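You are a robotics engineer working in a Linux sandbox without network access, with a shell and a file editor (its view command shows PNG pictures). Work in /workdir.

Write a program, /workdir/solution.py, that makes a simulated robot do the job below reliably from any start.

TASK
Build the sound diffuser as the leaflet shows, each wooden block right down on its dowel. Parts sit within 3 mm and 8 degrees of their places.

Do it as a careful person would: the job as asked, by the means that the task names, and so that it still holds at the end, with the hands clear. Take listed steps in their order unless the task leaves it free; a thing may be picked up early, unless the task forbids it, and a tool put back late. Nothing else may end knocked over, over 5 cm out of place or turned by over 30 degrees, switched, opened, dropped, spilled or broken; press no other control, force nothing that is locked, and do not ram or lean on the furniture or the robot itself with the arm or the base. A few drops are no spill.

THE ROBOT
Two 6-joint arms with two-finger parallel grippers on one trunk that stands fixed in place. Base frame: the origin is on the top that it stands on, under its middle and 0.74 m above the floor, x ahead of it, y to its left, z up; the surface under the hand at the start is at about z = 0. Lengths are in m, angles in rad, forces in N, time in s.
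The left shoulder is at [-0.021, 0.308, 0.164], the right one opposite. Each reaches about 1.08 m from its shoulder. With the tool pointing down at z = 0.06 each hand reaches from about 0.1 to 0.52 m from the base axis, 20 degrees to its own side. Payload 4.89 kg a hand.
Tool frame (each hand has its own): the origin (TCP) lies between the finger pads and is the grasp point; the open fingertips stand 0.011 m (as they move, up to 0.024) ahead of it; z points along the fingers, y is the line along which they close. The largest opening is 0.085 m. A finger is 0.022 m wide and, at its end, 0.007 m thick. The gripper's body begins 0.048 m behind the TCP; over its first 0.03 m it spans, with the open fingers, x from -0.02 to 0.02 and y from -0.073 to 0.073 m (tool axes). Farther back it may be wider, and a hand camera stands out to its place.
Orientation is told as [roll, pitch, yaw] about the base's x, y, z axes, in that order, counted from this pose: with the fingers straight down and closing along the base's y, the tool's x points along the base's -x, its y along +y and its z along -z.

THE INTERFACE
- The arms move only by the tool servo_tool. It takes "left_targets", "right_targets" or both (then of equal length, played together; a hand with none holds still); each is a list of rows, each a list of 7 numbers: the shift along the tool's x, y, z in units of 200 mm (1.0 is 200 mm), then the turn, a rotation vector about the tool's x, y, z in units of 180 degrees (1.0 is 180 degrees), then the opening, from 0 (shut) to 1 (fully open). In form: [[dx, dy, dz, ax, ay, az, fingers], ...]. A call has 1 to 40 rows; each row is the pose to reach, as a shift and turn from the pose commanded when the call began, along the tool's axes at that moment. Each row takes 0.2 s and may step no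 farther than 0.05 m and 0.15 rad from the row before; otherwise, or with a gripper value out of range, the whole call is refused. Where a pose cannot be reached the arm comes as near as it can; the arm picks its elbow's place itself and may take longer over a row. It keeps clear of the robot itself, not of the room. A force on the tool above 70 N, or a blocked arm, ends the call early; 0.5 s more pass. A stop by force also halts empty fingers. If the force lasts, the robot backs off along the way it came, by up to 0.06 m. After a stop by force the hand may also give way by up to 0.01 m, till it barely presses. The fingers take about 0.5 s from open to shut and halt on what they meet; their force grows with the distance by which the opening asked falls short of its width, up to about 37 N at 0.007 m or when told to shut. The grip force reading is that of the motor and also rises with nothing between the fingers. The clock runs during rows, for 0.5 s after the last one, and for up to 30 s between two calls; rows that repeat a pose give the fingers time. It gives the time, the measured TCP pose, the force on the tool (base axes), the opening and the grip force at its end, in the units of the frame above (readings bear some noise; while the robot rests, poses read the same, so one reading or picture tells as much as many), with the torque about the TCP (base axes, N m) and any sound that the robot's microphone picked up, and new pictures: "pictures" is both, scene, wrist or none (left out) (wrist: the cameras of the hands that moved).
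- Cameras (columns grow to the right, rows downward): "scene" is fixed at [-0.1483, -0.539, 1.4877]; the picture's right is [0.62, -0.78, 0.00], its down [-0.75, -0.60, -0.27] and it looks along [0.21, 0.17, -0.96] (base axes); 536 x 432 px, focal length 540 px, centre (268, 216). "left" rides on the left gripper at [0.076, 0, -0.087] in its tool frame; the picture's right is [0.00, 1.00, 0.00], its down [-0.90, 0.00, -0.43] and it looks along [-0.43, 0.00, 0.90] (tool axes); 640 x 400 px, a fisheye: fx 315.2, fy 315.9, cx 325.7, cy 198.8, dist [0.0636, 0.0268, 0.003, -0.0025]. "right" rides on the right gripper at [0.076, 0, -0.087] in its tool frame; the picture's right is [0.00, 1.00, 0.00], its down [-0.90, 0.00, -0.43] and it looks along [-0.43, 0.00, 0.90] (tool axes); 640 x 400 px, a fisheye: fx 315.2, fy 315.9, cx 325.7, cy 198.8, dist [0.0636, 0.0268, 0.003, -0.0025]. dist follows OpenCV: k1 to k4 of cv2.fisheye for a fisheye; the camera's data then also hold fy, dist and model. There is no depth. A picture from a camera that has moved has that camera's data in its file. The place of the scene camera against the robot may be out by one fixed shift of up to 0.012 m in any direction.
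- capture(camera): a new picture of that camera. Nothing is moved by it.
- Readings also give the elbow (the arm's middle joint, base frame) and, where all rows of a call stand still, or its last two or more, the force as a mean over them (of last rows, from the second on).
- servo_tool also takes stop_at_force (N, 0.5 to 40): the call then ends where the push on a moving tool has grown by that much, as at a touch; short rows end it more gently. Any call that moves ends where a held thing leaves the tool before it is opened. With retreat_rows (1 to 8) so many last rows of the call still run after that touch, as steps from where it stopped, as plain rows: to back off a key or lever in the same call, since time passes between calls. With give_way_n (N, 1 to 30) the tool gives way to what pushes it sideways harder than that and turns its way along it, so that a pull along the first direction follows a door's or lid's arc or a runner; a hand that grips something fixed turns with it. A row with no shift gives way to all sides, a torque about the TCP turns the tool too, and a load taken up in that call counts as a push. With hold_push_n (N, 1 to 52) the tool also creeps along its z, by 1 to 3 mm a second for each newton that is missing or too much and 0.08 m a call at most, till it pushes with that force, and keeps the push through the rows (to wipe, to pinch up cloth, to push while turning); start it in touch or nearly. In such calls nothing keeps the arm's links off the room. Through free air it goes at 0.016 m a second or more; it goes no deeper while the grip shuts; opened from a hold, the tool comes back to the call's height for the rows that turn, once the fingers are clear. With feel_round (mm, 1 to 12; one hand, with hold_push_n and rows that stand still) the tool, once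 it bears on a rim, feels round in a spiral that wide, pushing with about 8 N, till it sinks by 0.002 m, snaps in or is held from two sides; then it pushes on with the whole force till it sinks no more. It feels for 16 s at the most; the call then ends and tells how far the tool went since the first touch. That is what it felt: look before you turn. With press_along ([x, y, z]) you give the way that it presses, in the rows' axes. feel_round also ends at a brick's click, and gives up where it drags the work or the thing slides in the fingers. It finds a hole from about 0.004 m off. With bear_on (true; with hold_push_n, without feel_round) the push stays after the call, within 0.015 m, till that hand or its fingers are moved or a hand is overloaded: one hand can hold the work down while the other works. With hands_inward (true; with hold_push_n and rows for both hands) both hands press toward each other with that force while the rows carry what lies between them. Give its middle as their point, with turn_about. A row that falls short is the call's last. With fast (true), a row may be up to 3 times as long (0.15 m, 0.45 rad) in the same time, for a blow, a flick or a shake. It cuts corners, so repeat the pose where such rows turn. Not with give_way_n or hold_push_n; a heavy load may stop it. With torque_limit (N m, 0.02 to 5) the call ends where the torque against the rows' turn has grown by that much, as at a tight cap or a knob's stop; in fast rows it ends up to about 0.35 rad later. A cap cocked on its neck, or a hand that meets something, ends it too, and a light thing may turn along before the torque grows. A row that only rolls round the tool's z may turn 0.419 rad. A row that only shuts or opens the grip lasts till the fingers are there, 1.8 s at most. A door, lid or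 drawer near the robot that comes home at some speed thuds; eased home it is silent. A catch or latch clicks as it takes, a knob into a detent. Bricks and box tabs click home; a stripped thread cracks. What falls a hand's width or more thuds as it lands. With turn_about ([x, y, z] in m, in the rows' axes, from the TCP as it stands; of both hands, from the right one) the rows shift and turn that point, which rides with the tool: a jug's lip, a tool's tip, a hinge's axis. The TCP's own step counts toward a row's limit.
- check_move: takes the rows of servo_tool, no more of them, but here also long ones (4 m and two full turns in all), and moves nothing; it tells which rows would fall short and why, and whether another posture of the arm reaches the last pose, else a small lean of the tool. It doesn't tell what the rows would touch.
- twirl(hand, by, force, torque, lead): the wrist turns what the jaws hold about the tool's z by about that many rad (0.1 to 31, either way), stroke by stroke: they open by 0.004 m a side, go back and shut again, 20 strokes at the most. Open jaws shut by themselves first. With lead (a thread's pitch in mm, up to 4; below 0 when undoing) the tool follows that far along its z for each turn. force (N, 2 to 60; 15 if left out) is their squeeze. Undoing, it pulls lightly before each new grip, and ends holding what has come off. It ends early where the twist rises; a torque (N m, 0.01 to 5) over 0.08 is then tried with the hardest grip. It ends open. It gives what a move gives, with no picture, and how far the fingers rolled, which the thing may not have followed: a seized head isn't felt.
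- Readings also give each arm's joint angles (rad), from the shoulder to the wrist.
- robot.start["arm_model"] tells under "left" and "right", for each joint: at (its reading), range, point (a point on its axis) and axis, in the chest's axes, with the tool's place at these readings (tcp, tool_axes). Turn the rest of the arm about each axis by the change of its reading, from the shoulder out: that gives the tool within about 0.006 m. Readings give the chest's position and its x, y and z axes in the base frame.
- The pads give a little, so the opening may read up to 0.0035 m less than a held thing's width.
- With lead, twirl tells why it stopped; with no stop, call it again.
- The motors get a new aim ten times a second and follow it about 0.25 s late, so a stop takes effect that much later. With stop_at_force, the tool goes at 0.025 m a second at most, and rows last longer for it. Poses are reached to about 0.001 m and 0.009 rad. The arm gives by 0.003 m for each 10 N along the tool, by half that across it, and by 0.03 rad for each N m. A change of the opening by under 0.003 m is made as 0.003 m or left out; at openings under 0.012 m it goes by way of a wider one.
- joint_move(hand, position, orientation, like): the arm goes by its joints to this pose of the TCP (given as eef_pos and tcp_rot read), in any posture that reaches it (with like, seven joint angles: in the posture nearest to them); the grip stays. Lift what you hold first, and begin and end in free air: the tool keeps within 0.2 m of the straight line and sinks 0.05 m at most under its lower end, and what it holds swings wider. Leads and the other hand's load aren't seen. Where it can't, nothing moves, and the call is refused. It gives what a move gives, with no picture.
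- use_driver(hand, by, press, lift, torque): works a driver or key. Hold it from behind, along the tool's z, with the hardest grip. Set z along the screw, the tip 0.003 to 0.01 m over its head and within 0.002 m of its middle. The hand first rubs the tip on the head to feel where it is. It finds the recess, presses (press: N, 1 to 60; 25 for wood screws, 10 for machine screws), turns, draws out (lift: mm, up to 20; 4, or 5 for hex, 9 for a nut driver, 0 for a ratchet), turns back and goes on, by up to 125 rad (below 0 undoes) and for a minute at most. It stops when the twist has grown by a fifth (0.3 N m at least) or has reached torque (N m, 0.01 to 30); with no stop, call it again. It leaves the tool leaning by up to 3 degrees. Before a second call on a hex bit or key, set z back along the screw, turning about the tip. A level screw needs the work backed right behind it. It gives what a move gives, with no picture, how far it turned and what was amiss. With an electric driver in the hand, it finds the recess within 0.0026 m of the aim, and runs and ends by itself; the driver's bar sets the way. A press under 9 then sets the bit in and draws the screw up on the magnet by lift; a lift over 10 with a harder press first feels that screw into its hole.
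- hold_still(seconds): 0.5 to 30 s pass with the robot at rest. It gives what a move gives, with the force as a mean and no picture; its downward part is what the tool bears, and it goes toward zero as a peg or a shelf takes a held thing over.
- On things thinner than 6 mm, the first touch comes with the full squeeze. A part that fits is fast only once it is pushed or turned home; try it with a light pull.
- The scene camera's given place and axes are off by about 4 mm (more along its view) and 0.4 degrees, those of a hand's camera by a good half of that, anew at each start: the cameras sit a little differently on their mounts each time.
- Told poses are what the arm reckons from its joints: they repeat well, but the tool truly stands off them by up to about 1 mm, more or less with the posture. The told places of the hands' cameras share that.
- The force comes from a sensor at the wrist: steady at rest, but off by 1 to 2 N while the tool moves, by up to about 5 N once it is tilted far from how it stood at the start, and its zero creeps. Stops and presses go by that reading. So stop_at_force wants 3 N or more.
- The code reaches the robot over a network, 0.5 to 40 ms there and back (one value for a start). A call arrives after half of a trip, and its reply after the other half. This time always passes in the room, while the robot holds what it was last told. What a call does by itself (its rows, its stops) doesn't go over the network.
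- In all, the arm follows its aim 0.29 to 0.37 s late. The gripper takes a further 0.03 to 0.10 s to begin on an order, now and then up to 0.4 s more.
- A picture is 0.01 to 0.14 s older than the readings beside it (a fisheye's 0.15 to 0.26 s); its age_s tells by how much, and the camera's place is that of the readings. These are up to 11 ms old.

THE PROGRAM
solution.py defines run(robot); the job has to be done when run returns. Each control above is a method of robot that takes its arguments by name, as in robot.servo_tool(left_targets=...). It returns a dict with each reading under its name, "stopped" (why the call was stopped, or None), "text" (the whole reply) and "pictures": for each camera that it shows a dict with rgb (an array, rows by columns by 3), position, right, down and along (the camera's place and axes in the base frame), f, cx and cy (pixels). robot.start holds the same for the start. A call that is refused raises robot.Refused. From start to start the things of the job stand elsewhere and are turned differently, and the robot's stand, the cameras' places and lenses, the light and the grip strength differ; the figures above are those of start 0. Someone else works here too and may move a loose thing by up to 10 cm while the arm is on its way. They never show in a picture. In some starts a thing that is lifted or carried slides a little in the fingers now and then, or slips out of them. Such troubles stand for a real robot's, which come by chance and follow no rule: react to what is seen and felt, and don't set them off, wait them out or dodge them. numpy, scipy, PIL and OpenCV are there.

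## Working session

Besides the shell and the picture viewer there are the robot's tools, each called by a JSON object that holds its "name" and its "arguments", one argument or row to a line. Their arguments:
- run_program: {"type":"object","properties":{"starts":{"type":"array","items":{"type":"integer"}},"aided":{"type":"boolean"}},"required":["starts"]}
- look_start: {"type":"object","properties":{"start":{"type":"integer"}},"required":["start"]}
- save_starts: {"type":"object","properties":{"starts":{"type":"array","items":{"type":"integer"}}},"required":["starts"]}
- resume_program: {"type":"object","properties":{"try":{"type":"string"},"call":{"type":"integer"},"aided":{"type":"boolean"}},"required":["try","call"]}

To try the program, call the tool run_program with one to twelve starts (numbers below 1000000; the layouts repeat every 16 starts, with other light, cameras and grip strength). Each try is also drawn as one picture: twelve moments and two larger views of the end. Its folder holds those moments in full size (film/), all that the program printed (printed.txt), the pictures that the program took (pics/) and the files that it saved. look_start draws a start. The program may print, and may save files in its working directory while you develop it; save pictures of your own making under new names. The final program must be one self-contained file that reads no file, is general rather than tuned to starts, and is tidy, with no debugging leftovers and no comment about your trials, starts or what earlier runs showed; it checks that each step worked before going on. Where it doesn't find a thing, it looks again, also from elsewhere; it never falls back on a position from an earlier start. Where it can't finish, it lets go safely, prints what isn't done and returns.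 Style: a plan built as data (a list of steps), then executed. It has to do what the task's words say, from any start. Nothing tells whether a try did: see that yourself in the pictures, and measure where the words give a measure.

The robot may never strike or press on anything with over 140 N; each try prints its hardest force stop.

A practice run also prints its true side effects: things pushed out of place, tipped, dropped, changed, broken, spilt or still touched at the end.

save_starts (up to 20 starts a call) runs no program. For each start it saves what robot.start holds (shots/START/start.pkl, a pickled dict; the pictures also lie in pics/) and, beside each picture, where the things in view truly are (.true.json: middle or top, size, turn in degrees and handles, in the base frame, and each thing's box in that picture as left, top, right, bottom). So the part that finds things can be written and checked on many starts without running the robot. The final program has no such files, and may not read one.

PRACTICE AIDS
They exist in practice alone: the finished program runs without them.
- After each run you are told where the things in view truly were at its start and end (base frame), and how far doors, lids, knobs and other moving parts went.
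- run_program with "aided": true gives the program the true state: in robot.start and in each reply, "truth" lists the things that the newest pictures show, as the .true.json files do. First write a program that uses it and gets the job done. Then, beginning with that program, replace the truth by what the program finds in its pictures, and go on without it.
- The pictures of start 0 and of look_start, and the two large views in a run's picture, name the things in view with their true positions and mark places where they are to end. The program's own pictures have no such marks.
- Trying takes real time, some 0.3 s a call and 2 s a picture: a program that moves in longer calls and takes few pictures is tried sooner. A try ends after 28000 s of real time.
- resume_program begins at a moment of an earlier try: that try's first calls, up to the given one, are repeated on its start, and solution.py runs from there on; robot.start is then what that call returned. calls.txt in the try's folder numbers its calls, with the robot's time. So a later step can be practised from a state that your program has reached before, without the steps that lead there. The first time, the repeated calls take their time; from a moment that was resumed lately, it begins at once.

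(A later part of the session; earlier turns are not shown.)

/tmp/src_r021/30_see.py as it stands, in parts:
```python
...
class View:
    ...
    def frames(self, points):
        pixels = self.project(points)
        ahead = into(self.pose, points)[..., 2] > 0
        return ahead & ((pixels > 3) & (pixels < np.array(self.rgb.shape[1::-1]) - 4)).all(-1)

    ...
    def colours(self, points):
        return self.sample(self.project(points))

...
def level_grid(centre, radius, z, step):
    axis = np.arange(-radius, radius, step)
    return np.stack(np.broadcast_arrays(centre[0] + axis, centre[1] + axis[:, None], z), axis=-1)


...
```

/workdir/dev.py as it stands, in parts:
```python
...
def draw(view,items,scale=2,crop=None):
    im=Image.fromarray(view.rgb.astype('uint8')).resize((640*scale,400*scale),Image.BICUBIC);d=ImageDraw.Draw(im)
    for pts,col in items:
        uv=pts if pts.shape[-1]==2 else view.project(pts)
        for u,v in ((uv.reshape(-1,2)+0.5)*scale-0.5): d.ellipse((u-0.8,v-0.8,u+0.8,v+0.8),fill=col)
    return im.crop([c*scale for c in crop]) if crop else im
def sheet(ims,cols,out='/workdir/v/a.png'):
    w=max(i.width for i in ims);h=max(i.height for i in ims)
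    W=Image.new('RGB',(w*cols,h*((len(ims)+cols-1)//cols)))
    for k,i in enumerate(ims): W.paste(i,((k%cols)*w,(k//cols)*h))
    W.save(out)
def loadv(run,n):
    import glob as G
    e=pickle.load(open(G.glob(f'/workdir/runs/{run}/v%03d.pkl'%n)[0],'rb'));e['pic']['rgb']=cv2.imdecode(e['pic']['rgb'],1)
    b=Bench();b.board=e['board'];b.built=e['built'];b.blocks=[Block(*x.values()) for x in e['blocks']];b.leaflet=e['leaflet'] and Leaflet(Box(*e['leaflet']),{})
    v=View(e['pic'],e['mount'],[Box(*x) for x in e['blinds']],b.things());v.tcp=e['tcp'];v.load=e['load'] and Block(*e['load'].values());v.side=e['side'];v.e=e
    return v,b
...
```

View /workdir/v/a.png

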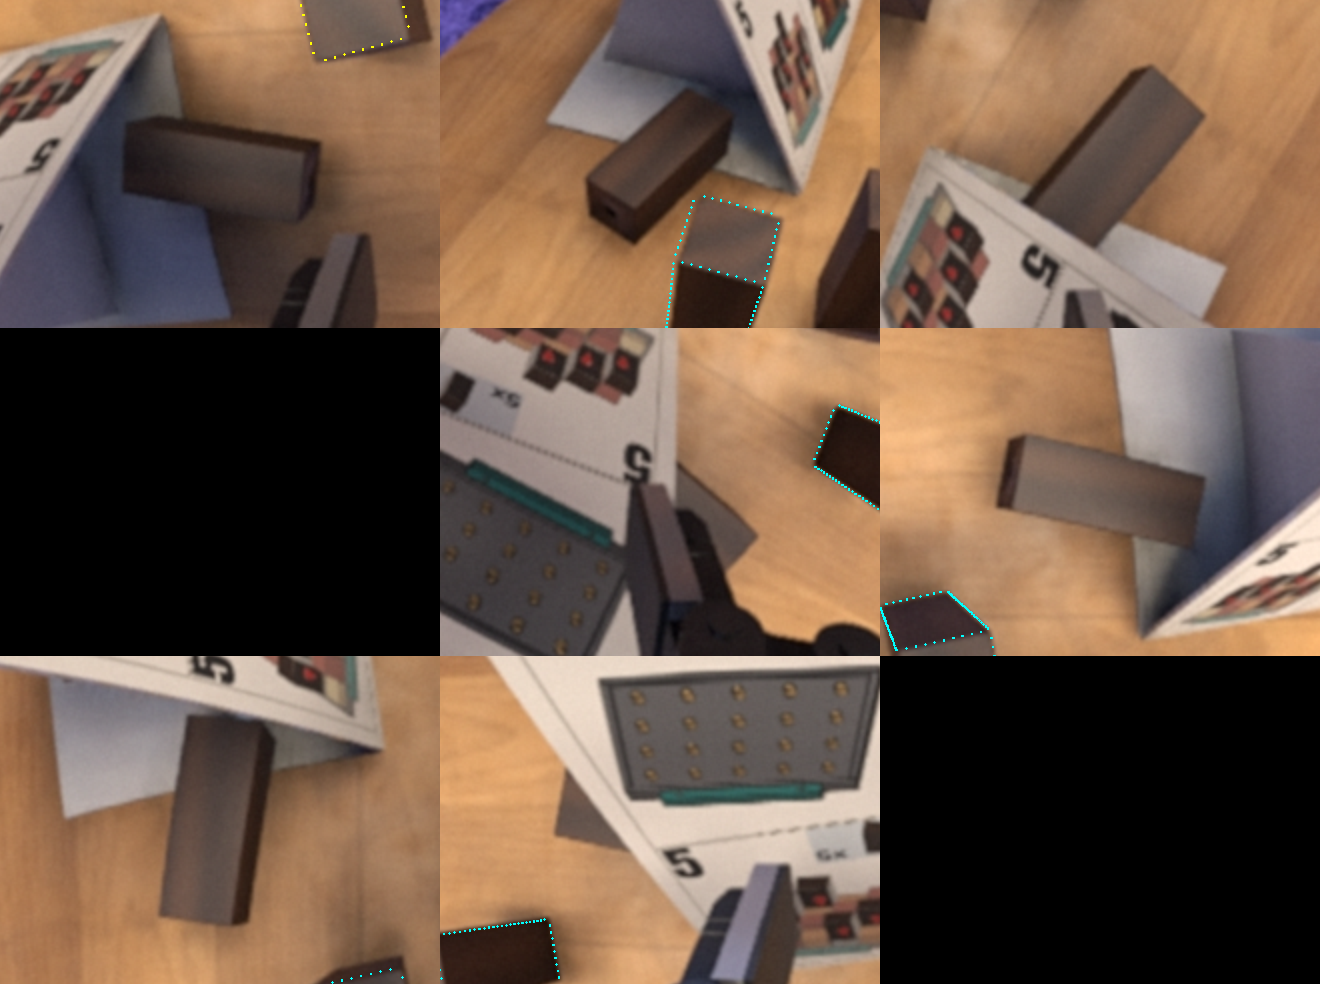

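```bash
cd /workdir; cat src/39_fallen.py; sed -n 60,118p src/35_board.py
```

```text
# ------------------------------------------------------------------ fallen blocks

EDGE_FACES = np.array([(a, b) for a in range(6) for b in range(a) if a - b != 3])
EDGE_SPOTS = np.array([FACES[a] + FACES[b] + np.outer(np.linspace(-0.8, 0.8, 4), np.cross(FACES[a], FACES[b]))
                       for a, b in EDGE_FACES])


class Clues:
    """What one picture tells about a block of this wood that is not among the known things."""

    def __init__(self, view, wood, known):
        self.view, self.half = view, block_half(wood)
        pixels = np.moveaxis(np.indices(view.rgb.shape[:2])[::-1], 0, -1)
        twins = [solid for solid in known if np.allclose(solid.half, self.half, atol=0.003)]
        depth, twin_depth = (ray_depths(view.eye, view.rays(pixels[::2, ::2]), boxes).repeat(2, axis=0).repeat(2, axis=1)
                             for boxes in (view.blinds + known, twins))
        self.depth = np.pad(depth[1:-1, 1:-1], 1)
        colours = cv2.GaussianBlur(view.rgb, (0, 0), 0.8)
        tints = tint(colours) - view.bench
        rival = np.minimum(tint_miss(tints, 0), tint_miss(tints, TRAY_TINT)).clip(max=0.25)
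        self.likeness = np.clip((rival[..., None] - face_misses(tints, wood)) / 0.1, -1, (twin_depth > depth)[..., None])
        across, down = colour_slopes(colours)
        edges = ((across + 1j * down) ** 2).sum(-1) / ((across ** 2 + down ** 2).sum(-1) + 0.06 ** 2)
        self.edges = [ndimage.gaussian_filter(edges, blur) * np.hypot(1, 0.7 * blur) for blur in (4, 2, 1)]

    def find(self, points):
        """Where the points fall in the picture, and whether no known thing hides them."""
        pixels = self.view.project(points)
        column, row = np.moveaxis(np.clip(np.rint(pixels).astype(int), 0, np.array(self.depth.shape[::-1]) - 1), -1, 0)
        return pixels, (row, column), length(points - self.view.eye) < self.depth[row, column]

    def middles(self, points):
        """How much each point looks like the middle of such a block."""
        _, at, shown = self.find(points)
        return cv2.GaussianBlur(self.likeness[..., 1] * (self.depth > 0.15), (0, 0), 8)[at] * shown

    def scores(self, middles, turns, stage):
        """How well each pose of the block agrees with the colours and the edges; later stages are sharper."""
        def placed(spots):
            return (spots.reshape(-1, 3) * self.half @ turns.transpose(0, 2, 1) + middles[:, None]).reshape(-1, *spots.shape)

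        normals = FACES @ turns.transpose(0, 2, 1)
        facing = (unit(self.view.eye - placed(FACES)) * normals).sum(-1)
        _, at, shown = self.find(placed(FACE_SPOTS))
        shade = np.digitize(normals[..., 2], SLOPES)[..., None]
        colour = ((self.likeness[(*at, shade)] * shown).mean(-1) * np.maximum(facing, 0)).sum(-1)
        pixels, at, shown = self.find(placed(EDGE_SPOTS))
        along = unit(pixels[:, :, -1] - pixels[:, :, 0]) @ [1, -1j]
        edges = -(self.edges[stage][at] * along[..., None] ** 2).real
        return 0.4 * colour + (((edges - 0.2) * shown).mean(-1) * (facing[:, EDGE_FACES].max(-1) > 0.05)).sum(-1) / 6


def best_pose(clues, wood, seed, known):
    """Breed poses round the seed. Return the best agreement with all pictures, and its pose."""
    chance, half = np.random.default_rng(0), block_half(wood)
    core = np.outer((-1, 0, 1), (half[2] - half.min()) * UP)
    middles, turns = seed + chance.normal(0, 0.008, (5000, 3)), Rotation.random(5000, chance)
    for step in range(15):
        axes = turns.as_matrix()
        room = point_gaps((core @ axes.transpose(0, 2, 1) + middles[:, None]).reshape(-1, 3), known).reshape(len(axes), -1).min(-1)
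        scores = sum(clue.scores(middles, axes, step // 5) for clue in clues) - 200 * np.maximum(half.min() - 0.005 - room, 0)
        best = np.argsort(-scores)[:int(200 * 0.8 ** step)]
        parents = np.resize(best, 1000)
        spread = 0.85 ** step * chance.random((1000, 1)) * (np.arange(1000) >= len(best))[:, None]
        middles = middles[parents] + 0.008 * spread * chance.normal(size=(1000, 3))
        turns = Rotation.from_rotvec(0.3 * spread * chance.normal(size=(1000, 3))) * turns[parents]
    return scores.max(), settled(pose(middles[0], turns[0].as_rotvec()), wood)


def settled(frame, wood):
    """The pose flat on the bench, if this one is close to it."""
    normal = max(FACES @ frame[:3, :3].T, key=lambda normal: normal[2])
    flat = pose(frame[:3, 3]) @ pose(turn=np.cross(normal, UP)) @ pose(-frame[:3, 3]) @ frame
    drop = flat[2, 3] - abs(flat[2, :3]) @ block_half(wood)
    return raised(flat, -drop) if normal[2] > 0.994 and drop < 0.005 else frame


def fallen_candidates(views, wood, known):
    """Scores and poses for a block of this wood, from the places where its colour gathers."""
    solids = [Box(solid.pose, solid.half + (0.002 if solid.half[0] == SIDE / 2 else -0.004)) for solid in known + [BENCH_TOP]]
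    clues = [Clues(view, wood, solids) for view in views]
    points = np.array([level_grid(views[-1].eye * [0.5, 1, 0], 0.5, z, 0.008) for z in np.arange(0.018, 0.18, 0.008)])
    worth = sum(clue.middles(points) for clue in clues)
    worth[worth > 0.5] *= point_gaps(points[worth > 0.5], solids).min(axis=1) > 0.012
    peaks = (worth == ndimage.maximum_filter(worth, 5)) & (worth > 0.5)
    seeds, candidates = points[peaks][np.argsort(-worth[peaks])], []
    while len(seeds) and len(candidates) < 5:
        near = [solid for solid, gap in zip(solids, point_gaps(seeds[:1], solids)[0]) if gap < 0.1]
        candidates.append(best_pose([clue for clue in clues if clue.view.frames(seeds[0])], wood, seeds[0], near + [BENCH_TOP]))
        seeds = seeds[1:][point_gaps(seeds[1:], [Box(candidates[-1][1], block_half(wood))])[:, 0] > 0]
    return candidates


def find_fallen(views, woods, known):
    """Blocks of these woods in any pose. Those that only one picture shows well are doubtful."""
    guesses = [(score, wood, frame) for wood in woods for score, frame in fallen_candidates(views, wood, known)]
    found = []
    for _, wood, frame in sorted(guesses, key=lambda guess: -guess[0]):
        others = known + [other.solid for other in found]
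        block, *rest = sorted((judge_block(view, wood, frame, others, 0.002) for view in views), key=lambda block: -block.merit)
        if block.merit > 0.55 and box_gaps(*stacked([block.solid]), others)[0] > -0.01:
            block.doubtful = not rest or rest[0].merit < 0.62 or block.merit < 0.7
            found.append(block)
    return found



def find_board(view, built):
    """The board's pose, if the picture shows it."""
    guesses = [tab @ pose((0, (RIM[1] + TAB[1]) / 2, 0)) for tab in tab_poses(view, TAB[0])]
    fits = [fit_board(view, guess, built, [], (0.01, 0.008, 0, 0, 0, 0.06)) for guess in guesses]
    fits = [fit for fit in fits if fit.support > 0.7 and len(fit.points) > 60]
    return max(fits, key=lambda fit: fit.support).pose if fits else None


def calibrate(views, fits, guess):
    """From several fits of the board, find how the camera truly sits on its mount, and the board's pose."""
    def misses(values):
        board = guess @ on_table(*values[6:])
        result = [values[:6] * [1, 1, 0.5, 0.5, 0.5, 0.5] / 0.004]
        for view, fit in zip(views, fits):
            view.pose = view.told @ pose(values[:3], values[3:6])
            result.append(((view.project(out_of(board, fit.points)) - fit.pixels) * fit.normals).sum(-1))
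        return np.concatenate(result)

    values = least_squares(misses, np.zeros(9), x_scale=1e-3, loss="soft_l1", f_scale=0.3).x
    return pose(values[:3], values[3:6]), guess @ on_table(*values[6:]), np.median(abs(misses(values)))


# ------------------------------------------------------------------ the leaflet

INKS = {"maple": (0.1, 0.3, -0.4), "cherry": (0.5, 0.45, -0.75),
        "padauk": (0.8, 0.05, -1.05), "walnut": (0.2, 0.05, -1.3)}  # tints against the paper's
Leaflet = namedtuple("Leaflet", "solid pattern")


def find_leaflet(view, others):
    """Find the leaflet by its view from above and read the wood of each cell, if the picture shows it."""
    page = pose(turn=(np.pi / 2 - PAGE_LEAN, 0, 0))

    def printed(points):
        return out_of(page, points * [PRINT_SCALE, PRINT_SCALE, 0] + [0, PRINT_HEIGHT, 0])

    middles = np.array([cell_pose(cell, 0)[:3, 3] for cell in CELLS])
    squares = [ring_pieces(middle + CORNERS * PITCH / 2, PITCH) for middle in middles]
    edges = printed(np.concatenate([ring_pieces(RIM * CORNERS, 0.02), *squares]))
    tab = printed(np.array([0, -(RIM[1] + TAB[1]) / 2, 0]))
    for guess in tab_poses(view, TAB[0] * PRINT_SCALE):
        guess = guess @ pose((0, -tab[1], 0))
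        if into(guess @ page, view.eye)[2] < 0.1:
            continue
        fit = fit_outline(view, guess, edges, [], others, (0.006, 0.008, 0, 0, 0, 0.12))
        spots = out_of(fit.pose, printed(middles[:, None] + CORNERS * PITCH / 5))
        margin = out_of(fit.pose, printed(CORNERS * [RIM[0] + 0.012, PITCH, 0]))
        if fit.support < 0.75 or not view.sees(spots, others).all():
            continue
        tints = tint(view.colours(spots)) - np.median(tint(view.colours(margin)), axis=0)
        misses = length((np.median(tints, axis=1)[:, None] - np.array(list(INKS.values()))) * [1, 1, 0.6])
        nearest, second = np.sort(misses)[:, :2].T
        if (nearest < 0.55 * second).all():
            woods = [list(INKS)[n] for n in misses.argmin(axis=1)]
            return Leaflet(box(fit.pose @ page, *PAGE), dict(zip(CELLS, woods)))
    return None
```

```bash
cd /workdir; grep -n "PAGE" src/*.py; cat dev.py; grep leaflet runs/021_start67/log.txt; cat src/38_blocks.py
```

```text
src/10_geo.py:34:PAGE = ((-0.337, 0.0, -0.15), (0.084, 0.30, 0.0))  # with the stand behind it
src/10_geo.py:35:PAGE_LEAN = 0.525
src/35_board.py:92:    page = pose(turn=(np.pi / 2 - PAGE_LEAN, 0, 0))
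src/35_board.py:115:            return Leaflet(box(fit.pose @ page, *PAGE), dict(zip(CELLS, woods)))
import glob,pickle,sys,time
for f in sorted(glob.glob('/workdir/src/[0-9]*.py')): exec(compile(open(f).read(),f,'exec'))
from PIL import Image, ImageDraw
np.set_printoptions(precision=4,suppress=True,linewidth=170)
def logs():
    out={}
    for f in sorted(glob.glob('/workdir/runs/007_start*/log.pkl')):
        out[int(f.split('start')[1].split('/')[0])]=pickle.load(open(f,'rb'))
    return dict(sorted(out.items()))
class FakeRobot:
    def __init__(s,n): s.start=pickle.load(open(f'/workdir/shots/{n}/start.pkl','rb'))
ARMS={k:Arm(FakeRobot(0),k) for k in('left','right')}
def mkview(e,mount=np.eye(4),things=[]):
    a=ARMS[e['side']];o=ARMS['left' if e['side']=='right' else 'right']
    rods=a.posture(a.joints_for(e['tcp']))[1][:LINKS]+o.posture(np.array([-2.2,0,1.4,1.4,np.pi/2,-1.0]))[1]+TRUNK
    return View(e['pic'],mount,moved(e['tcp'],hand_boxes(e['width']))+[rod_box(*r) for r in rods],things)
def truth(log):
    T={}
    for e in log:
        for t in e['truth']: T[t['name'],tuple(t['centre'])]=t
    b=[t for t in T.values() if t['name']=='dowel board'][0]
    board=on_table(*b['centre'][:2],np.radians(b['yaw']))@pose((0,0.008,0))
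    return board,[(t['name'].split()[0],on_table(*t['centre'][:2],np.radians(t['yaw']),HEIGHT[t['name'].split()[0]]/2)) for t in T.values() if t is not b]
def draw(view,items,scale=2,crop=None):
    im=Image.fromarray(view.rgb.astype('uint8')).resize((640*scale,400*scale),Image.BICUBIC);d=ImageDraw.Draw(im)
    for pts,col in items:
        uv=pts if pts.shape[-1]==2 else view.project(pts)
        for u,v in ((uv.reshape(-1,2)+0.5)*scale-0.5): d.ellipse((u-0.8,v-0.8,u+0.8,v+0.8),fill=col)
    return im.crop([c*scale for c in crop]) if crop else im
def sheet(ims,cols,out='/workdir/v/a.png'):
    w=max(i.width for i in ims);h=max(i.height for i in ims)
    W=Image.new('RGB',(w*cols,h*((len(ims)+cols-1)//cols)))
    for k,i in enumerate(ims): W.paste(i,((k%cols)*w,(k//cols)*h))
    W.save(out)
def loadv(run,n):
    import glob as G
    e=pickle.load(open(G.glob(f'/workdir/runs/{run}/v%03d.pkl'%n)[0],'rb'));e['pic']['rgb']=cv2.imdecode(e['pic']['rgb'],1)
    b=Bench();b.board=e['board'];b.built=e['built'];b.blocks=[Block(*x.values()) for x in e['blocks']];b.leaflet=e['leaflet'] and Leaflet(Box(*e['leaflet']),{})
    v=View(e['pic'],e['mount'],[Box(*x) for x in e['blinds']],b.things());v.tcp=e['tcp'];v.load=e['load'] and Block(*e['load'].values());v.side=e['side'];v.e=e
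    return v,b
import re
def cases(run):
    out=[];wood=None
    for l in open(f'runs/{run}/log.txt'):
        if 'DROPPED' in l: wood=l.split()[2];xy=np.array(re.findall(r'-?\d+\.\d+',l[l.index('('):]),float)[:2]
        if 'VIEWS' in l: out.append((wood,xy,eval(l[l.index('['):])))
    return out
def prep(s,ns):
    vs=[loadv('014_start'+s,n) for n in ns];b=vs[0][1];vs=[v for v,_ in vs]
    for v in vs:
        f=fit_board(v,b.board,b.built,[x.solid for x in b.blocks],(0.008,0.008,0,0,0,0.05))
        if f.support>.55: b.board=f.pose
        for x in b.sure():
            seen=judge_block(v,x.wood,x.pose,b.fixed()+[o.solid for o in b.sure() if o is not x],.005,.4)
            if seen.distance<.33:
                x.doubtful=seen.merit<.45
                if not x.doubtful: x.pose=seen.pose
    return vs,b
def state(run,n):
    v,b=loadv(run,n)
    w=pickle.load(open(f'runs/{run}/world.pkl','rb'));b.leaflet=Leaflet(Box(*w[1]),w[2]);b.extent=[p[:2,3] for _,p in w[3]]
    return v,b,planner_for(b)
def planner_for(b):
    arms=[Arm(FakeRobot(0),k) for k in('right','left')];P=Planner(arms,b)
    for a in arms: a.angles=P.rest_joints(a);a.aim=a.tcp=a.posture(a.angles)[0];a.resting=a.calibrated=True
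    return P
 145.1 leaflet (0.5958 -0.4937 0.0922 y-81.6) mpcwc wmpmw cwcpm pmwcp
# ------------------------------------------------------------------ the loose blocks

TOP_TINTS = {"maple": (-0.27, -0.17, 0.48), "cherry": (0.11, 0.07, 0.14),
             "padauk": (0.42, -0.27, -0.13), "walnut": (-0.06, -0.25, -0.42)}
SIDE_TINTS = {"maple": (0.04, -0.04, -0.4), "cherry": (0.36, 0.24, -0.8),
              "padauk": (0.74, -0.12, -1.1), "walnut": (0.17, -0.07, -1.4)}
TRAY_TINT = (-0.31, -0.41, 0.15)
SHADOW = np.array([-0.15, -0.25, -0.8])  # what the hand's shadow adds to a tint
FLIP = pose(turn=(np.pi, 0, 0))
FACES = np.concatenate([np.eye(3), -np.eye(3)])
FACE_SPOTS = np.array([[np.roll([sign, a, b], axis) for a, b in product((-0.6, 0, 0.6), repeat=2)]
                       for sign in (1, -1) for axis in range(3)])
SLOPES = (0.3, 0.985)  # how far up a face's normal points: between steep, slanting and level


@dataclass(eq=False)
class Block:
    """A loose block. Its frame lies in its middle, with z along its length and the hole toward -z."""
    wood: str
    pose: np.ndarray
    merit: float = 0.0  # how well the picture agreed
    distance: float = 1.0  # from the camera that measured it
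    doubtful: bool = False  # seen badly, or perhaps no longer there
    proof: float = 0.0  # of which end has the hole
    cell: tuple = None  # of a built block that has to come off again

    @property
    def solid(self):
        return Box(self.pose, block_half(self.wood))

    @property
    def standing(self):
        return self.pose[2, 2] > 0.99 and self.pose[2, 3] < HEIGHT[self.wood] / 2 + 0.005

    def note_ends(self, view, others):
        """Look for the hole, a dark spot in one end, and turn the frame round if it is in the other."""
        for sign in (1, -1):
            rings = np.concatenate([0.002 * CORNERS, 0.009 * CORNERS]) * [1, 1, 0]
            spots = out_of(self.pose, rings + sign * HEIGHT[self.wood] / 2 * UP)
            facing = unit(view.eye - spots.mean(0)) @ self.pose[:3, 2] * sign
            if facing > 0.45 and view.sees(spots, others).all():
                brightness = view.tints(spots)[:, 2]
                darkness = np.sort(brightness[4:])[1] - brightness[:4].mean()
                self.proof = min(self.proof - sign * facing * np.clip((darkness - 0.22) / 0.15, -1, 3), 1.2)
        if self.proof < 0:
            self.pose, self.proof = self.pose @ FLIP, min(-self.proof, 1.2)


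def tint_miss(tints, expected):
    """How far tints lie from the expected one, given that they may be in shadow."""
    off, weights = tints - expected, np.array([1, 1, 0.4])
    shade = np.clip((off * SHADOW) @ weights ** 2 / (SHADOW ** 2 @ weights ** 2), 0, 1.3)
    return length((off - shade[..., None] * SHADOW) * weights) + 0.08 * shade


def top_candidates(view, centre, radius, wood):
    """Poses at which the picture, laid flat at the height of such a block's top, shows a square of its size."""
    step = 0.002
    points = level_grid(centre, radius, HEIGHT[wood], step)
    colours = cv2.GaussianBlur(view.colours(points), (0, 0), 0.6)
    likely = view.frames(points) & (tint_miss(tint(cv2.blur(colours, (9, 9))) - view.bench, TOP_TINTS[wood]) < 0.3)
    rows, columns = np.nonzero(likely)
    if not len(rows):
        return []
    slopes = colour_slopes(colours)
    yaws = np.radians(np.arange(0, 180, 6))
    edges = []
    for yaw in yaws:
        across = length(slopes[0] * np.cos(yaw, dtype="f") + slopes[1] * np.sin(yaw, dtype="f"))
        along = length(slopes[1] * np.cos(yaw, dtype="f") - slopes[0] * np.sin(yaw, dtype="f"))
        edges.append(np.pad(np.maximum(across - along, 0) / (across + 0.06), 32))
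    scores = []
    for n, yaw in enumerate(yaws[:15]):
        sides = []
        for axis, sign in product((0, 1), (1, -1)):
            normal = np.array([np.cos(yaw + axis * np.pi / 2), np.sin(yaw + axis * np.pi / 2)])
            spots = (sign * normal + np.outer(np.linspace(-0.75, 0.75, 6), normal[::-1] * [-1, 1])) * SIDE / 2 / step
            strength = edges[(n + 15 * axis) % 30]
            sides.append(np.mean([strength[rows + dy, columns + dx] for dx, dy in np.rint(spots).astype(int) + 32], axis=0))
        scores.append((np.mean(sides, axis=0) + np.min(sides, axis=0)) / 2)
    best = np.zeros(likely.shape)
    best[likely] = np.max(scores, axis=0)
    peaks = ((best == ndimage.maximum_filter(best, 9)) & (best > 0.24))[likely]
    return [on_table(*point[:2], yaw, HEIGHT[wood] / 2)
            for point, yaw in zip(points[likely][peaks], yaws[np.argmax(scores, axis=0)[peaks]])]


def face_misses(tints, wood):
    """How far tints lie from this wood's, on a face that is steep, slanting or level."""
    misses = [tint_miss(tints, shade) for shade in np.linspace(SIDE_TINTS[wood], TOP_TINTS[wood], 4)]
    return np.stack([np.min(misses[:2], axis=0), np.min(misses, axis=0), misses[-1]], axis=-1)


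def judge_block(view, wood, frame, others, reach, colour_weight=1.0):
    """Fit a block to the picture by sliding it along the level, and tell how well edges and colours agree."""
    level = on_table(*frame[:2, 3], 0)
    solid = Box(np.linalg.inv(level) @ frame, block_half(wood))
    fit = fit_outline(view, level, block_outline(solid, into(level, view.eye)), [solid], others, (reach, reach, 0, 0, 0, 30 * reach))
    frame, misses = fit.pose @ solid.pose, []
    normals = FACES @ frame[:3, :3].T
    for normal, spots in zip(normals, out_of(frame, FACE_SPOTS[:, ::2] * solid.half)):
        shown, slope = view.sees(spots, others), np.digitize(normal[2], SLOPES)
        if normal[2] == normals[:, 2].max() and shown.sum() < 4:
            return Block(wood, frame)
        if unit(view.eye - spots.mean(0)) @ normal > 0.2 and shown.any():
            misses.append(face_misses(view.tints(spots[shown]), wood)[:, slope].mean() * (0.8, 0.8, 1)[slope])
    return Block(wood, frame, fit.support - colour_weight * max(misses, default=1), length(view.eye - frame[:3, 3]))


def fit_block(view, wood, frame, others, reach):
    """Fit a block in any pose to the picture; the reach is along its own axes."""
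    edges = into(frame, block_outline(Box(frame, block_half(wood)), view.eye, 0.007))
    return fit_outline(view, frame, edges, [Box(np.eye(4), block_half(wood))], others, reach)


def seen_on_dowel(view, wood, place, others):
    """The place itself if the block sits right on it, its pose if it is turned or raised, or None if that does not show."""
    fit = fit_block(view, wood, place, others, (0.001, 0.001, 0.003, 0, 0, 0.1))
    for yaw in np.radians((0, 18, -18, 36, -36)):
        if fit.support < 0.85:
            other = fit_block(view, wood, place @ on_table(0, 0, yaw), others, (0.001, 0.001, 0.015, 0, 0, 0.2))
            if other.support > 0.7 and len(other.points) > max(1.3 * len(fit.points), 15):
                fit = other
    shift, turn = difference(place, fit.pose)
    if shift[2] < 0.008 and abs(turn[2]) < 0.1:
        return place if fit.support > 0.6 and len(fit.points) > 9 else None
    return fit.pose if fit.support > 0.7 and len(fit.points) > 15 else None


def find_standing(view, centre, radius, known, hints):
    """The blocks that one picture shows standing round this place, or where the hints have them."""
    guesses = [(wood, frame) for wood in HEIGHT for frame in top_candidates(view, centre, radius, wood) if frame[0, 3] > -0.1]
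    guesses += [(hint.wood, hint.pose) for hint in hints if hint.standing]
    found = []
    for block in sorted((judge_block(view, *guess, known, 0.003) for guess in guesses), key=lambda block: -block.merit):
        others = known + [other.solid for other in found]
        if block.merit > 0.25 and box_gaps(*stacked([block.solid]), others)[0] > -0.004:
            block = judge_block(view, block.wood, block.pose, others, 0.002)
            block.doubtful = block.merit < 0.37 + 0.8 * block.distance
            if block.merit > 0.5:
                found.append(block)
    return found
```

```bash
cd /workdir; n=$(grep -n "LOST" runs/021_start79/log.txt | tail -1 | cut -d: -f1); tail -n +$((n-8)) runs/021_start79/log.txt | cut -c1-230 | head -50; echo ...; tail -8 runs/021_start79/log.txt | cut -c1-200
```

```text
1431.9   planned padauk (2, 1) 1.03 cpu 237
1431.9 PICK left padauk p~ (0.223 -0.085 0.020 z0.00) m0.81/d0.29/p0.4 lean 0.59 -> None (0.2161 -0.0963 0.0400 y30.0) z1   slant 0.0
1441.0   view 142 left (0.2498 -0.0812 0.1815 y-173.9) cpu 237
1447.6   view 143 left (0.2499 -0.0832 0.0743 y-173.9) cpu 237
1450.2    lower False h 0.0000 dz 0.1 [0.3 0.7 0.0 mm 1 3 2 mrad] [0.6, 0.4, 1.1]
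1455.0    stop (0.2209 -0.0504 0.2570 y-163.0) [0.6, 0.0, 0.5] 0.0304 stopped in row 9 (left hand): the held thing left the tool; the commanded pose is now the measured one []
1455.0   ! travel the padauk block slipped from the fingers
1455.0   ! put_down the padauk block slipped from the fingers
1455.0 LOST padauk (0.2209 -0.0504 0.2570 y-163.0)
1456.1    seat [] waiting set()
1459.9   view 144 left (0.2196 -0.0694 0.2532 y179.7) cpu 238
1459.9    new ['p (0.275 -0.240 0.040 z1.00) m0.90/d0.38/p0.0']
1459.9    lacking [0, 0, 1, 0] missing ['p? (0.221 -0.050 0.040 z1.00) m0.00/d1.00/p0.0']
1459.9    fallen ['padauk'] ['p~? (0.224 0.162 0.020 z-0.00) m0.90/d0.41/p0.0'] cpu 242
1469.3   view 145 left (0.2237 0.0916 0.2667 y90.2) cpu 243
1469.3    lacking [0, 0, 1, 0] missing ['p~? (0.224 0.162 0.020 z-0.00) m0.90/d0.41/p0.0', 'p? (0.221 -0.050 0.040 z1.00) m0.00/d1.00/p0.0']
1469.3    fallen ['padauk'] ['p~ (0.224 0.162 0.020 z-0.00) m0.87/d0.41/p0.0'] cpu 247
1477.1   view 146 left (0.1288 0.0730 0.2344 y60.1) cpu 247
1488.7   view 147 left (0.3288 -0.0091 0.2213 y-60.2) cpu 248
1488.7    hole p~ (0.224 0.161 0.020 z-0.00) m0.87/d0.36/p0.7
1488.7   planned padauk (2, 1) 0.64 cpu 251
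1503.5    hole p~ (0.224 0.161 0.020 z-0.00) m0.87/d0.36/p0.7
1503.5   planned padauk (2, 1) 0.14 cpu 255
1503.5 PICK right padauk p (0.275 -0.240 0.040 z1.00) m0.90/d0.38/p0.8 lean 0.00 -> (2, 1) (0.2839 -0.4215 0.0580 y-0.4) z1   slant 0.0
1515.5   view 148 right (0.2755 -0.2397 0.2262 y-99.4) cpu 255
1522.2   view 149 right (0.2737 -0.2412 0.1172 y-99.9) cpu 256
1524.8    lower False h 0.0000 dz 0.0 [-0.2 -0.1 -0.0 mm -0 5 1 mrad] [0.3, 0.1, 0.6]
1532.2     fit_block [0.7 0.2 0.2 mm 0 -0 -5 mrad] 0.89 39
1532.2   view 150 right (0.2845 -0.4212 0.2434 y179.7) cpu 256
1532.2     fit_board [0.0 0.1 -0.2 mm 1 0 -0 mrad] 0.87 122
1536.4     fit_block [0.1 0.2 -0.3 mm 0 -1 1 mrad] 1.00 47
1536.4   view 151 right (0.2830 -0.4217 0.1889 y179.7) cpu 256
1536.4     fit_board [0.1 -0.2 0.0 mm -5 -1 0 mrad] 0.86 105
1543.7    lower True h -0.0050 dz -0.4 [-0.1 0.2 0.4 mm -2 -1 1 mrad] [0.0, 0.4, 1.2]
1547.3   view 152 right (0.2841 -0.4212 0.2441 y179.7) cpu 256
1547.3     fit_board [-0.1 -0.1 0.6 mm -1 -1 -1 mrad] 0.88 165
1547.3    seat [(2, 1)] waiting set()
1547.3    hole p~ (0.224 0.161 0.020 z-0.00) m0.87/d0.36/p0.7
1547.3   planned padauk (1, 0) None cpu 259
1553.9 END cpu 259
...
1536.4     fit_board [0.1 -0.2 0.0 mm -5 -1 0 mrad] 0.86 105
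1543.7    lower True h -0.0050 dz -0.4 [-0.1 0.2 0.4 mm -2 -1 1 mrad] [0.0, 0.4, 1.2]
1547.3   view 152 right (0.2841 -0.4212 0.2441 y179.7) cpu 256
1547.3     fit_board [-0.1 -0.1 0.6 mm -1 -1 -1 mrad] 0.88 165
1547.3    seat [(2, 1)] waiting set()
1547.3    hole p~ (0.224 0.161 0.020 z-0.00) m0.87/d0.36/p0.7
1547.3   planned padauk (1, 0) None cpu 259
1553.9 END cpu 259
```

```bash
cd /workdir; sed -n 292,372p runs/021_start67/log.txt | grep -v "lacking\|fit_b" | cut -c1-200; python3 - <<'E'
exec(open('/workdir/dev.py').read())
ims=[]
for run,n in (('021_start79',145),('021_start79',146),('021_start79',147)):
    v,b=loadv(run,n);ims.append(draw(v,[],1))
ims.append(Image.open('/workdir/runs/021_start79/film/11_1554s.png') if glob.glob('/workdir/runs/021_start79/film/11_1554s.png') else Image.open(sorted(glob.glob('/workdir/runs/021_start79/film/*'))[-1]))
sheet(ims,2)
E
```

```text
 721.5   view 74 right (0.3832 -0.8754 0.2260 y-177.7) cpu 84
 728.4   view 75 right (0.3444 -0.8778 0.1174 y-178.2) cpu 85
 731.2    lower False h 0.0000 dz 0.5 [1.0 0.3 -0.5 mm -2 2 -0 mrad] [-1.1, -0.7, -0.4]
 733.7    stop (0.3805 -0.8753 0.2260 y-177.7) [-0.7, -0.2, -0.2] 0.0299 stopped in row 4 (right hand): the held thing left the tool; the commanded pose is now the measured one []
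 733.7   ! rise the padauk block slipped from the fingers
 733.7   ! pick the padauk block slipped from the fingers
 733.7 LOST padauk (0.3805 -0.8753 0.2260 y-177.7)
 734.8    seat [] waiting set()
 738.5   view 76 right (0.4351 -0.8624 0.2435 y-149.8) cpu 85
 738.5    new ['w (0.279 -0.780 0.052 z1.00) m0.91/d0.35/p0.0', 'p (0.364 -0.877 0.040 z1.00) m0.86/d0.32/p0.0', 'w (0.375 -0.686 0.052 z1.00) m0.80/d0.36/p0.0', 'p? (0.299 -0.697 0.040 z1.00) m0.66/d
 738.5    fallen ['padauk'] ['p? (0.299 -0.697 0.040 z1.00) m0.66/d0.38/p0.0'] cpu 90
 745.8   view 77 right (0.3693 -0.6974 0.2872 y180.0) cpu 90
 745.8    new ['p (0.298 -0.697 0.040 z1.00) m0.85/d0.36/p0.0']
 745.8    fallen [] [] cpu 92
 745.8   planned padauk (0, 3) 0.53 cpu 95
 745.8 PICK right padauk p (0.364 -0.877 0.040 z1.00) m0.86/d0.32/p1.2 lean 0.00 -> (0, 3) (0.3445 -0.3197 0.0580 y-2.9) z1   slant 0.0
 754.7   view 78 right (0.3641 -0.8768 0.2253 y-178.0) cpu 96
 761.3   view 79 right (0.3646 -0.8777 0.1184 y-177.5) cpu 96
 764.0    lower False h 0.0000 dz 0.0 [0.1 -0.1 -0.0 mm -0 2 1 mrad] [-1.7, 0.4, 0.3]
 766.8    stop (0.3642 -0.8774 0.2255 y-177.0) [-1.3, 0.5, -0.3] 0.0299 stopped in row 4 (right hand): the held thing left the tool; the commanded pose is now the measured one []
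 766.8   ! rise the padauk block slipped from the fingers
 766.8   ! pick the padauk block slipped from the fingers
 766.8 LOST padauk (0.3642 -0.8774 0.2255 y-177.0)
 767.9    seat [] waiting set()
 771.5   view 80 right (0.4368 -0.8643 0.2433 y-150.0) cpu 97
 771.5    new ['w (0.279 -0.780 0.052 z1.00) m0.89/d0.35/p0.0', 'w (0.375 -0.686 0.052 z1.00) m0.87/d0.36/p0.0', 'p (0.299 -0.697 0.040 z1.00) m0.75/d0.38/p0.0']
 771.5    fallen ['padauk'] [] cpu 101
 780.3   view 81 right (0.3797 -0.6925 0.2136 y-89.8) cpu 101
 780.3    fallen ['padauk'] ['p~? (0.480 -0.904 0.020 z0.00) m0.78/d0.40/p0.0'] cpu 106
 795.6   view 82 right (0.5203 -0.8333 0.2632 y59.9) cpu 106
 795.6    fallen ['padauk'] ['p~ (0.480 -0.904 0.020 z-0.00) m0.86/d0.36/p0.0'] cpu 110
 804.2   view 83 right (0.5598 -0.9097 0.1785 y-0.1) cpu 111
 814.0   view 84 right (0.4502 -0.8992 0.1840 y-180.0) cpu 111
 820.9   view 85 right (0.5396 -0.8752 0.1788 y60.1) cpu 112
 825.6   view 86 right (0.4212 -0.8651 0.1787 y119.8) cpu 112
 825.6    hole p~ (0.480 -0.904 0.020 z-0.00) m0.86/d0.28/p0.4
 825.6   planned padauk (0, 3) 2.26 cpu 117
 825.6 PICK right padauk p~ (0.480 -0.904 0.020 z-0.00) m0.86/d0.28/p0.4 lean 0.59 -> None (0.1633 -0.1580 0.0400 y180.0) z1   slant -0.05
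 837.3   view 87 right (0.5020 -0.9069 0.1816 y-7.5) cpu 117
 844.3   view 88 right (0.4653 -0.9028 0.0744 y-8.0) cpu 117
 847.0    lower False h 0.0000 dz 0.1 [-0.1 -0.2 -0.2 mm 0 1 6 mrad] [0.9, -1.2, 0.3]
 849.5    stop (0.5024 -0.9080 0.1814 y-7.5) [0.2, -1.1, 0.0] 0.0299 stopped in row 4 (right hand): the held thing left the tool; the commanded pose is now the measured one []
 849.5   ! rise the padauk block slipped from the fingers
 849.5   ! pick the padauk block slipped from the fingers
 849.5 LOST padauk (0.5024 -0.9080 0.1814 y-7.5)
 850.6    seat [] waiting set()
 860.7   view 89 right (0.4998 -0.9286 0.2527 y-179.9) cpu 118
 860.7    fallen ['padauk'] ['p~? (0.440 -0.983 0.020 z0.00) m0.89/d0.34/p0.0'] cpu 123
 875.0   view 90 right (0.5214 -0.9833 0.2631 y0.3) cpu 123
 875.0    fallen ['padauk'] ['p~ (0.440 -0.983 0.020 z-0.00) m0.89/d0.34/p0.0'] cpu 127
 888.8   view 91 right (0.3605 -0.9850 0.1789 y-180.0) cpu 128
 898.9   view 92 right (0.5198 -0.9817 0.1787 y0.3) cpu 128
 905.8   view 93 right (0.3802 -0.9505 0.1792 y120.1) cpu 129
 912.6   view 94 right (0.5077 -0.9335 0.1732 y-120.2) cpu 129
 912.6    hole p~ (0.439 -0.984 0.020 z-0.00) m0.89/d0.27/p0.4
 912.6   planned padauk (0, 3) 2.53 cpu 134
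 912.6 PICK right padauk p~ (0.439 -0.984 0.020 z-0.00) m0.89/d0.27/p0.4 lean 0.59 -> None (0.1633 -0.1580 0.0400 y180.0) z1   slant 0.0
 921.3   view 95 right (0.4665 -0.9825 0.1822 y-178.5) cpu 134
 928.1   view 96 right (0.4666 -0.9830 0.0735 y-178.5) cpu 135
 930.8    lower False h 0.0000 dz -0.3 [-0.1 0.3 0.3 mm 2 6 -0 mrad] [-3.3, 0.0, -1.1]
 943.3   view 97 right (0.1817 -0.1584 0.2120 y-0.2) cpu 135
 950.6   view 98 right (0.1811 -0.1581 0.0888 y-0.2) cpu 136
 953.5    lower True h -0.0120 dz -0.2 [-0.1 -0.1 0.5 mm -2 -4 -2 mrad] [-4.7, 0.6, 1.7]
 957.3   view 99 right (0.1831 -0.1583 0.2114 y-0.1) cpu 136
 957.3   planned padauk (0, 3) 0.47 cpu 140
 957.3 PICK right padauk p (0.247 -0.604 0.040 z1.00) m0.83/d0.29/p1.2 lean 0.00 -> (0, 3) (0.3445 -0.3197 0.0580 y-2.9) z1   slant 0.0
 970.1   view 100 right (0.2467 -0.6034 0.2248 y-160.7) cpu 140
 977.0   view 101 right (0.2464 -0.6034 0.1176 y-160.7) cpu 141
 980.2    lower False h 0.0000 dz 0.8 [0.1 -0.2 -0.8 mm -5 0 -4 mrad] [-1.3, -0.2, 0.6]
 986.8   view 102 right (0.3440 -0.3200 0.2436 y177.2) cpu 142
```

View /workdir/v/a.png

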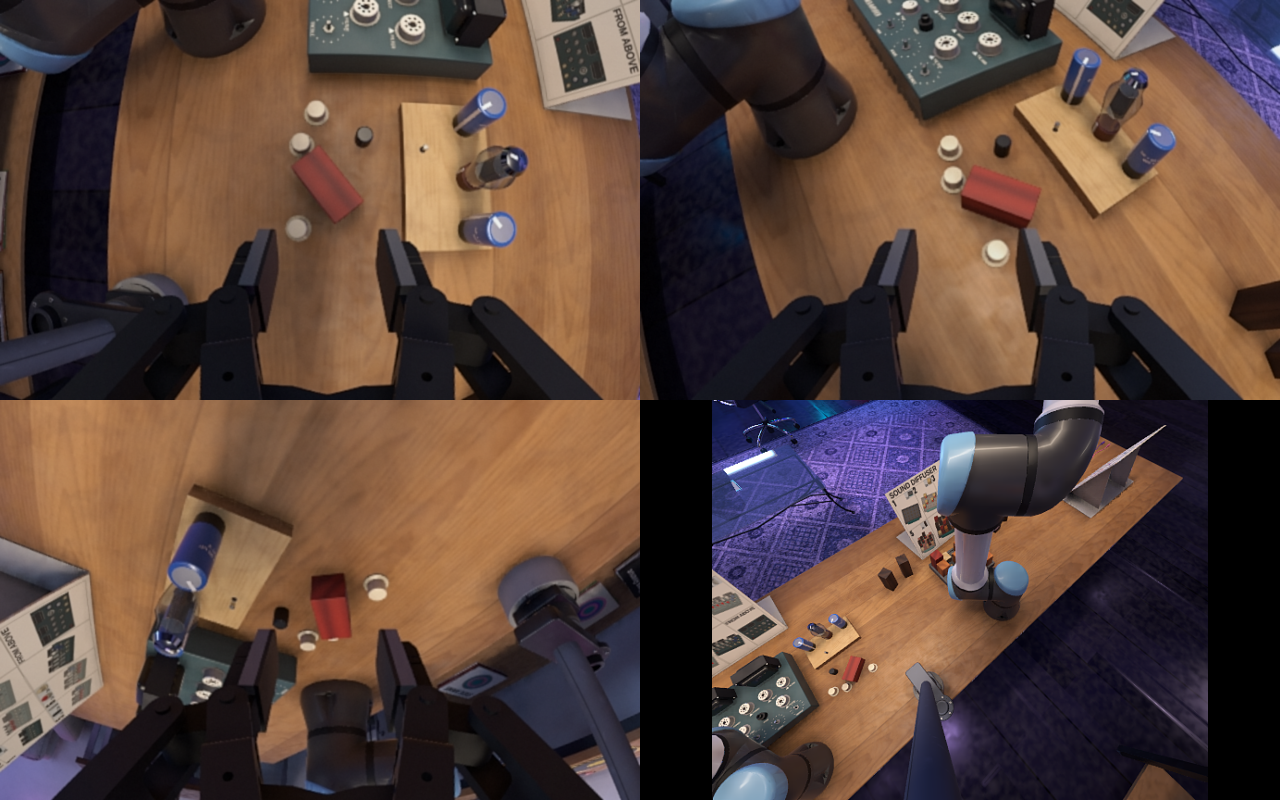

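```bash
cd /workdir; python3 - <<'E'
exec(open('/workdir/dev.py').read())
ims=[]
for n in (76,82,87,89,90,95):
    v,b=loadv('021_start67',n)
    # ortho view of the bench
    pts=level_grid((0.36,-0.98),0.2,0.005,0.001)
    im=v.colours(pts)*v.frames(pts)[...,None]
    ims.append(Image.fromarray(np.clip(im,0,255).astype('uint8')))
sheet(ims,3)
E
```

```text
(no output)
```

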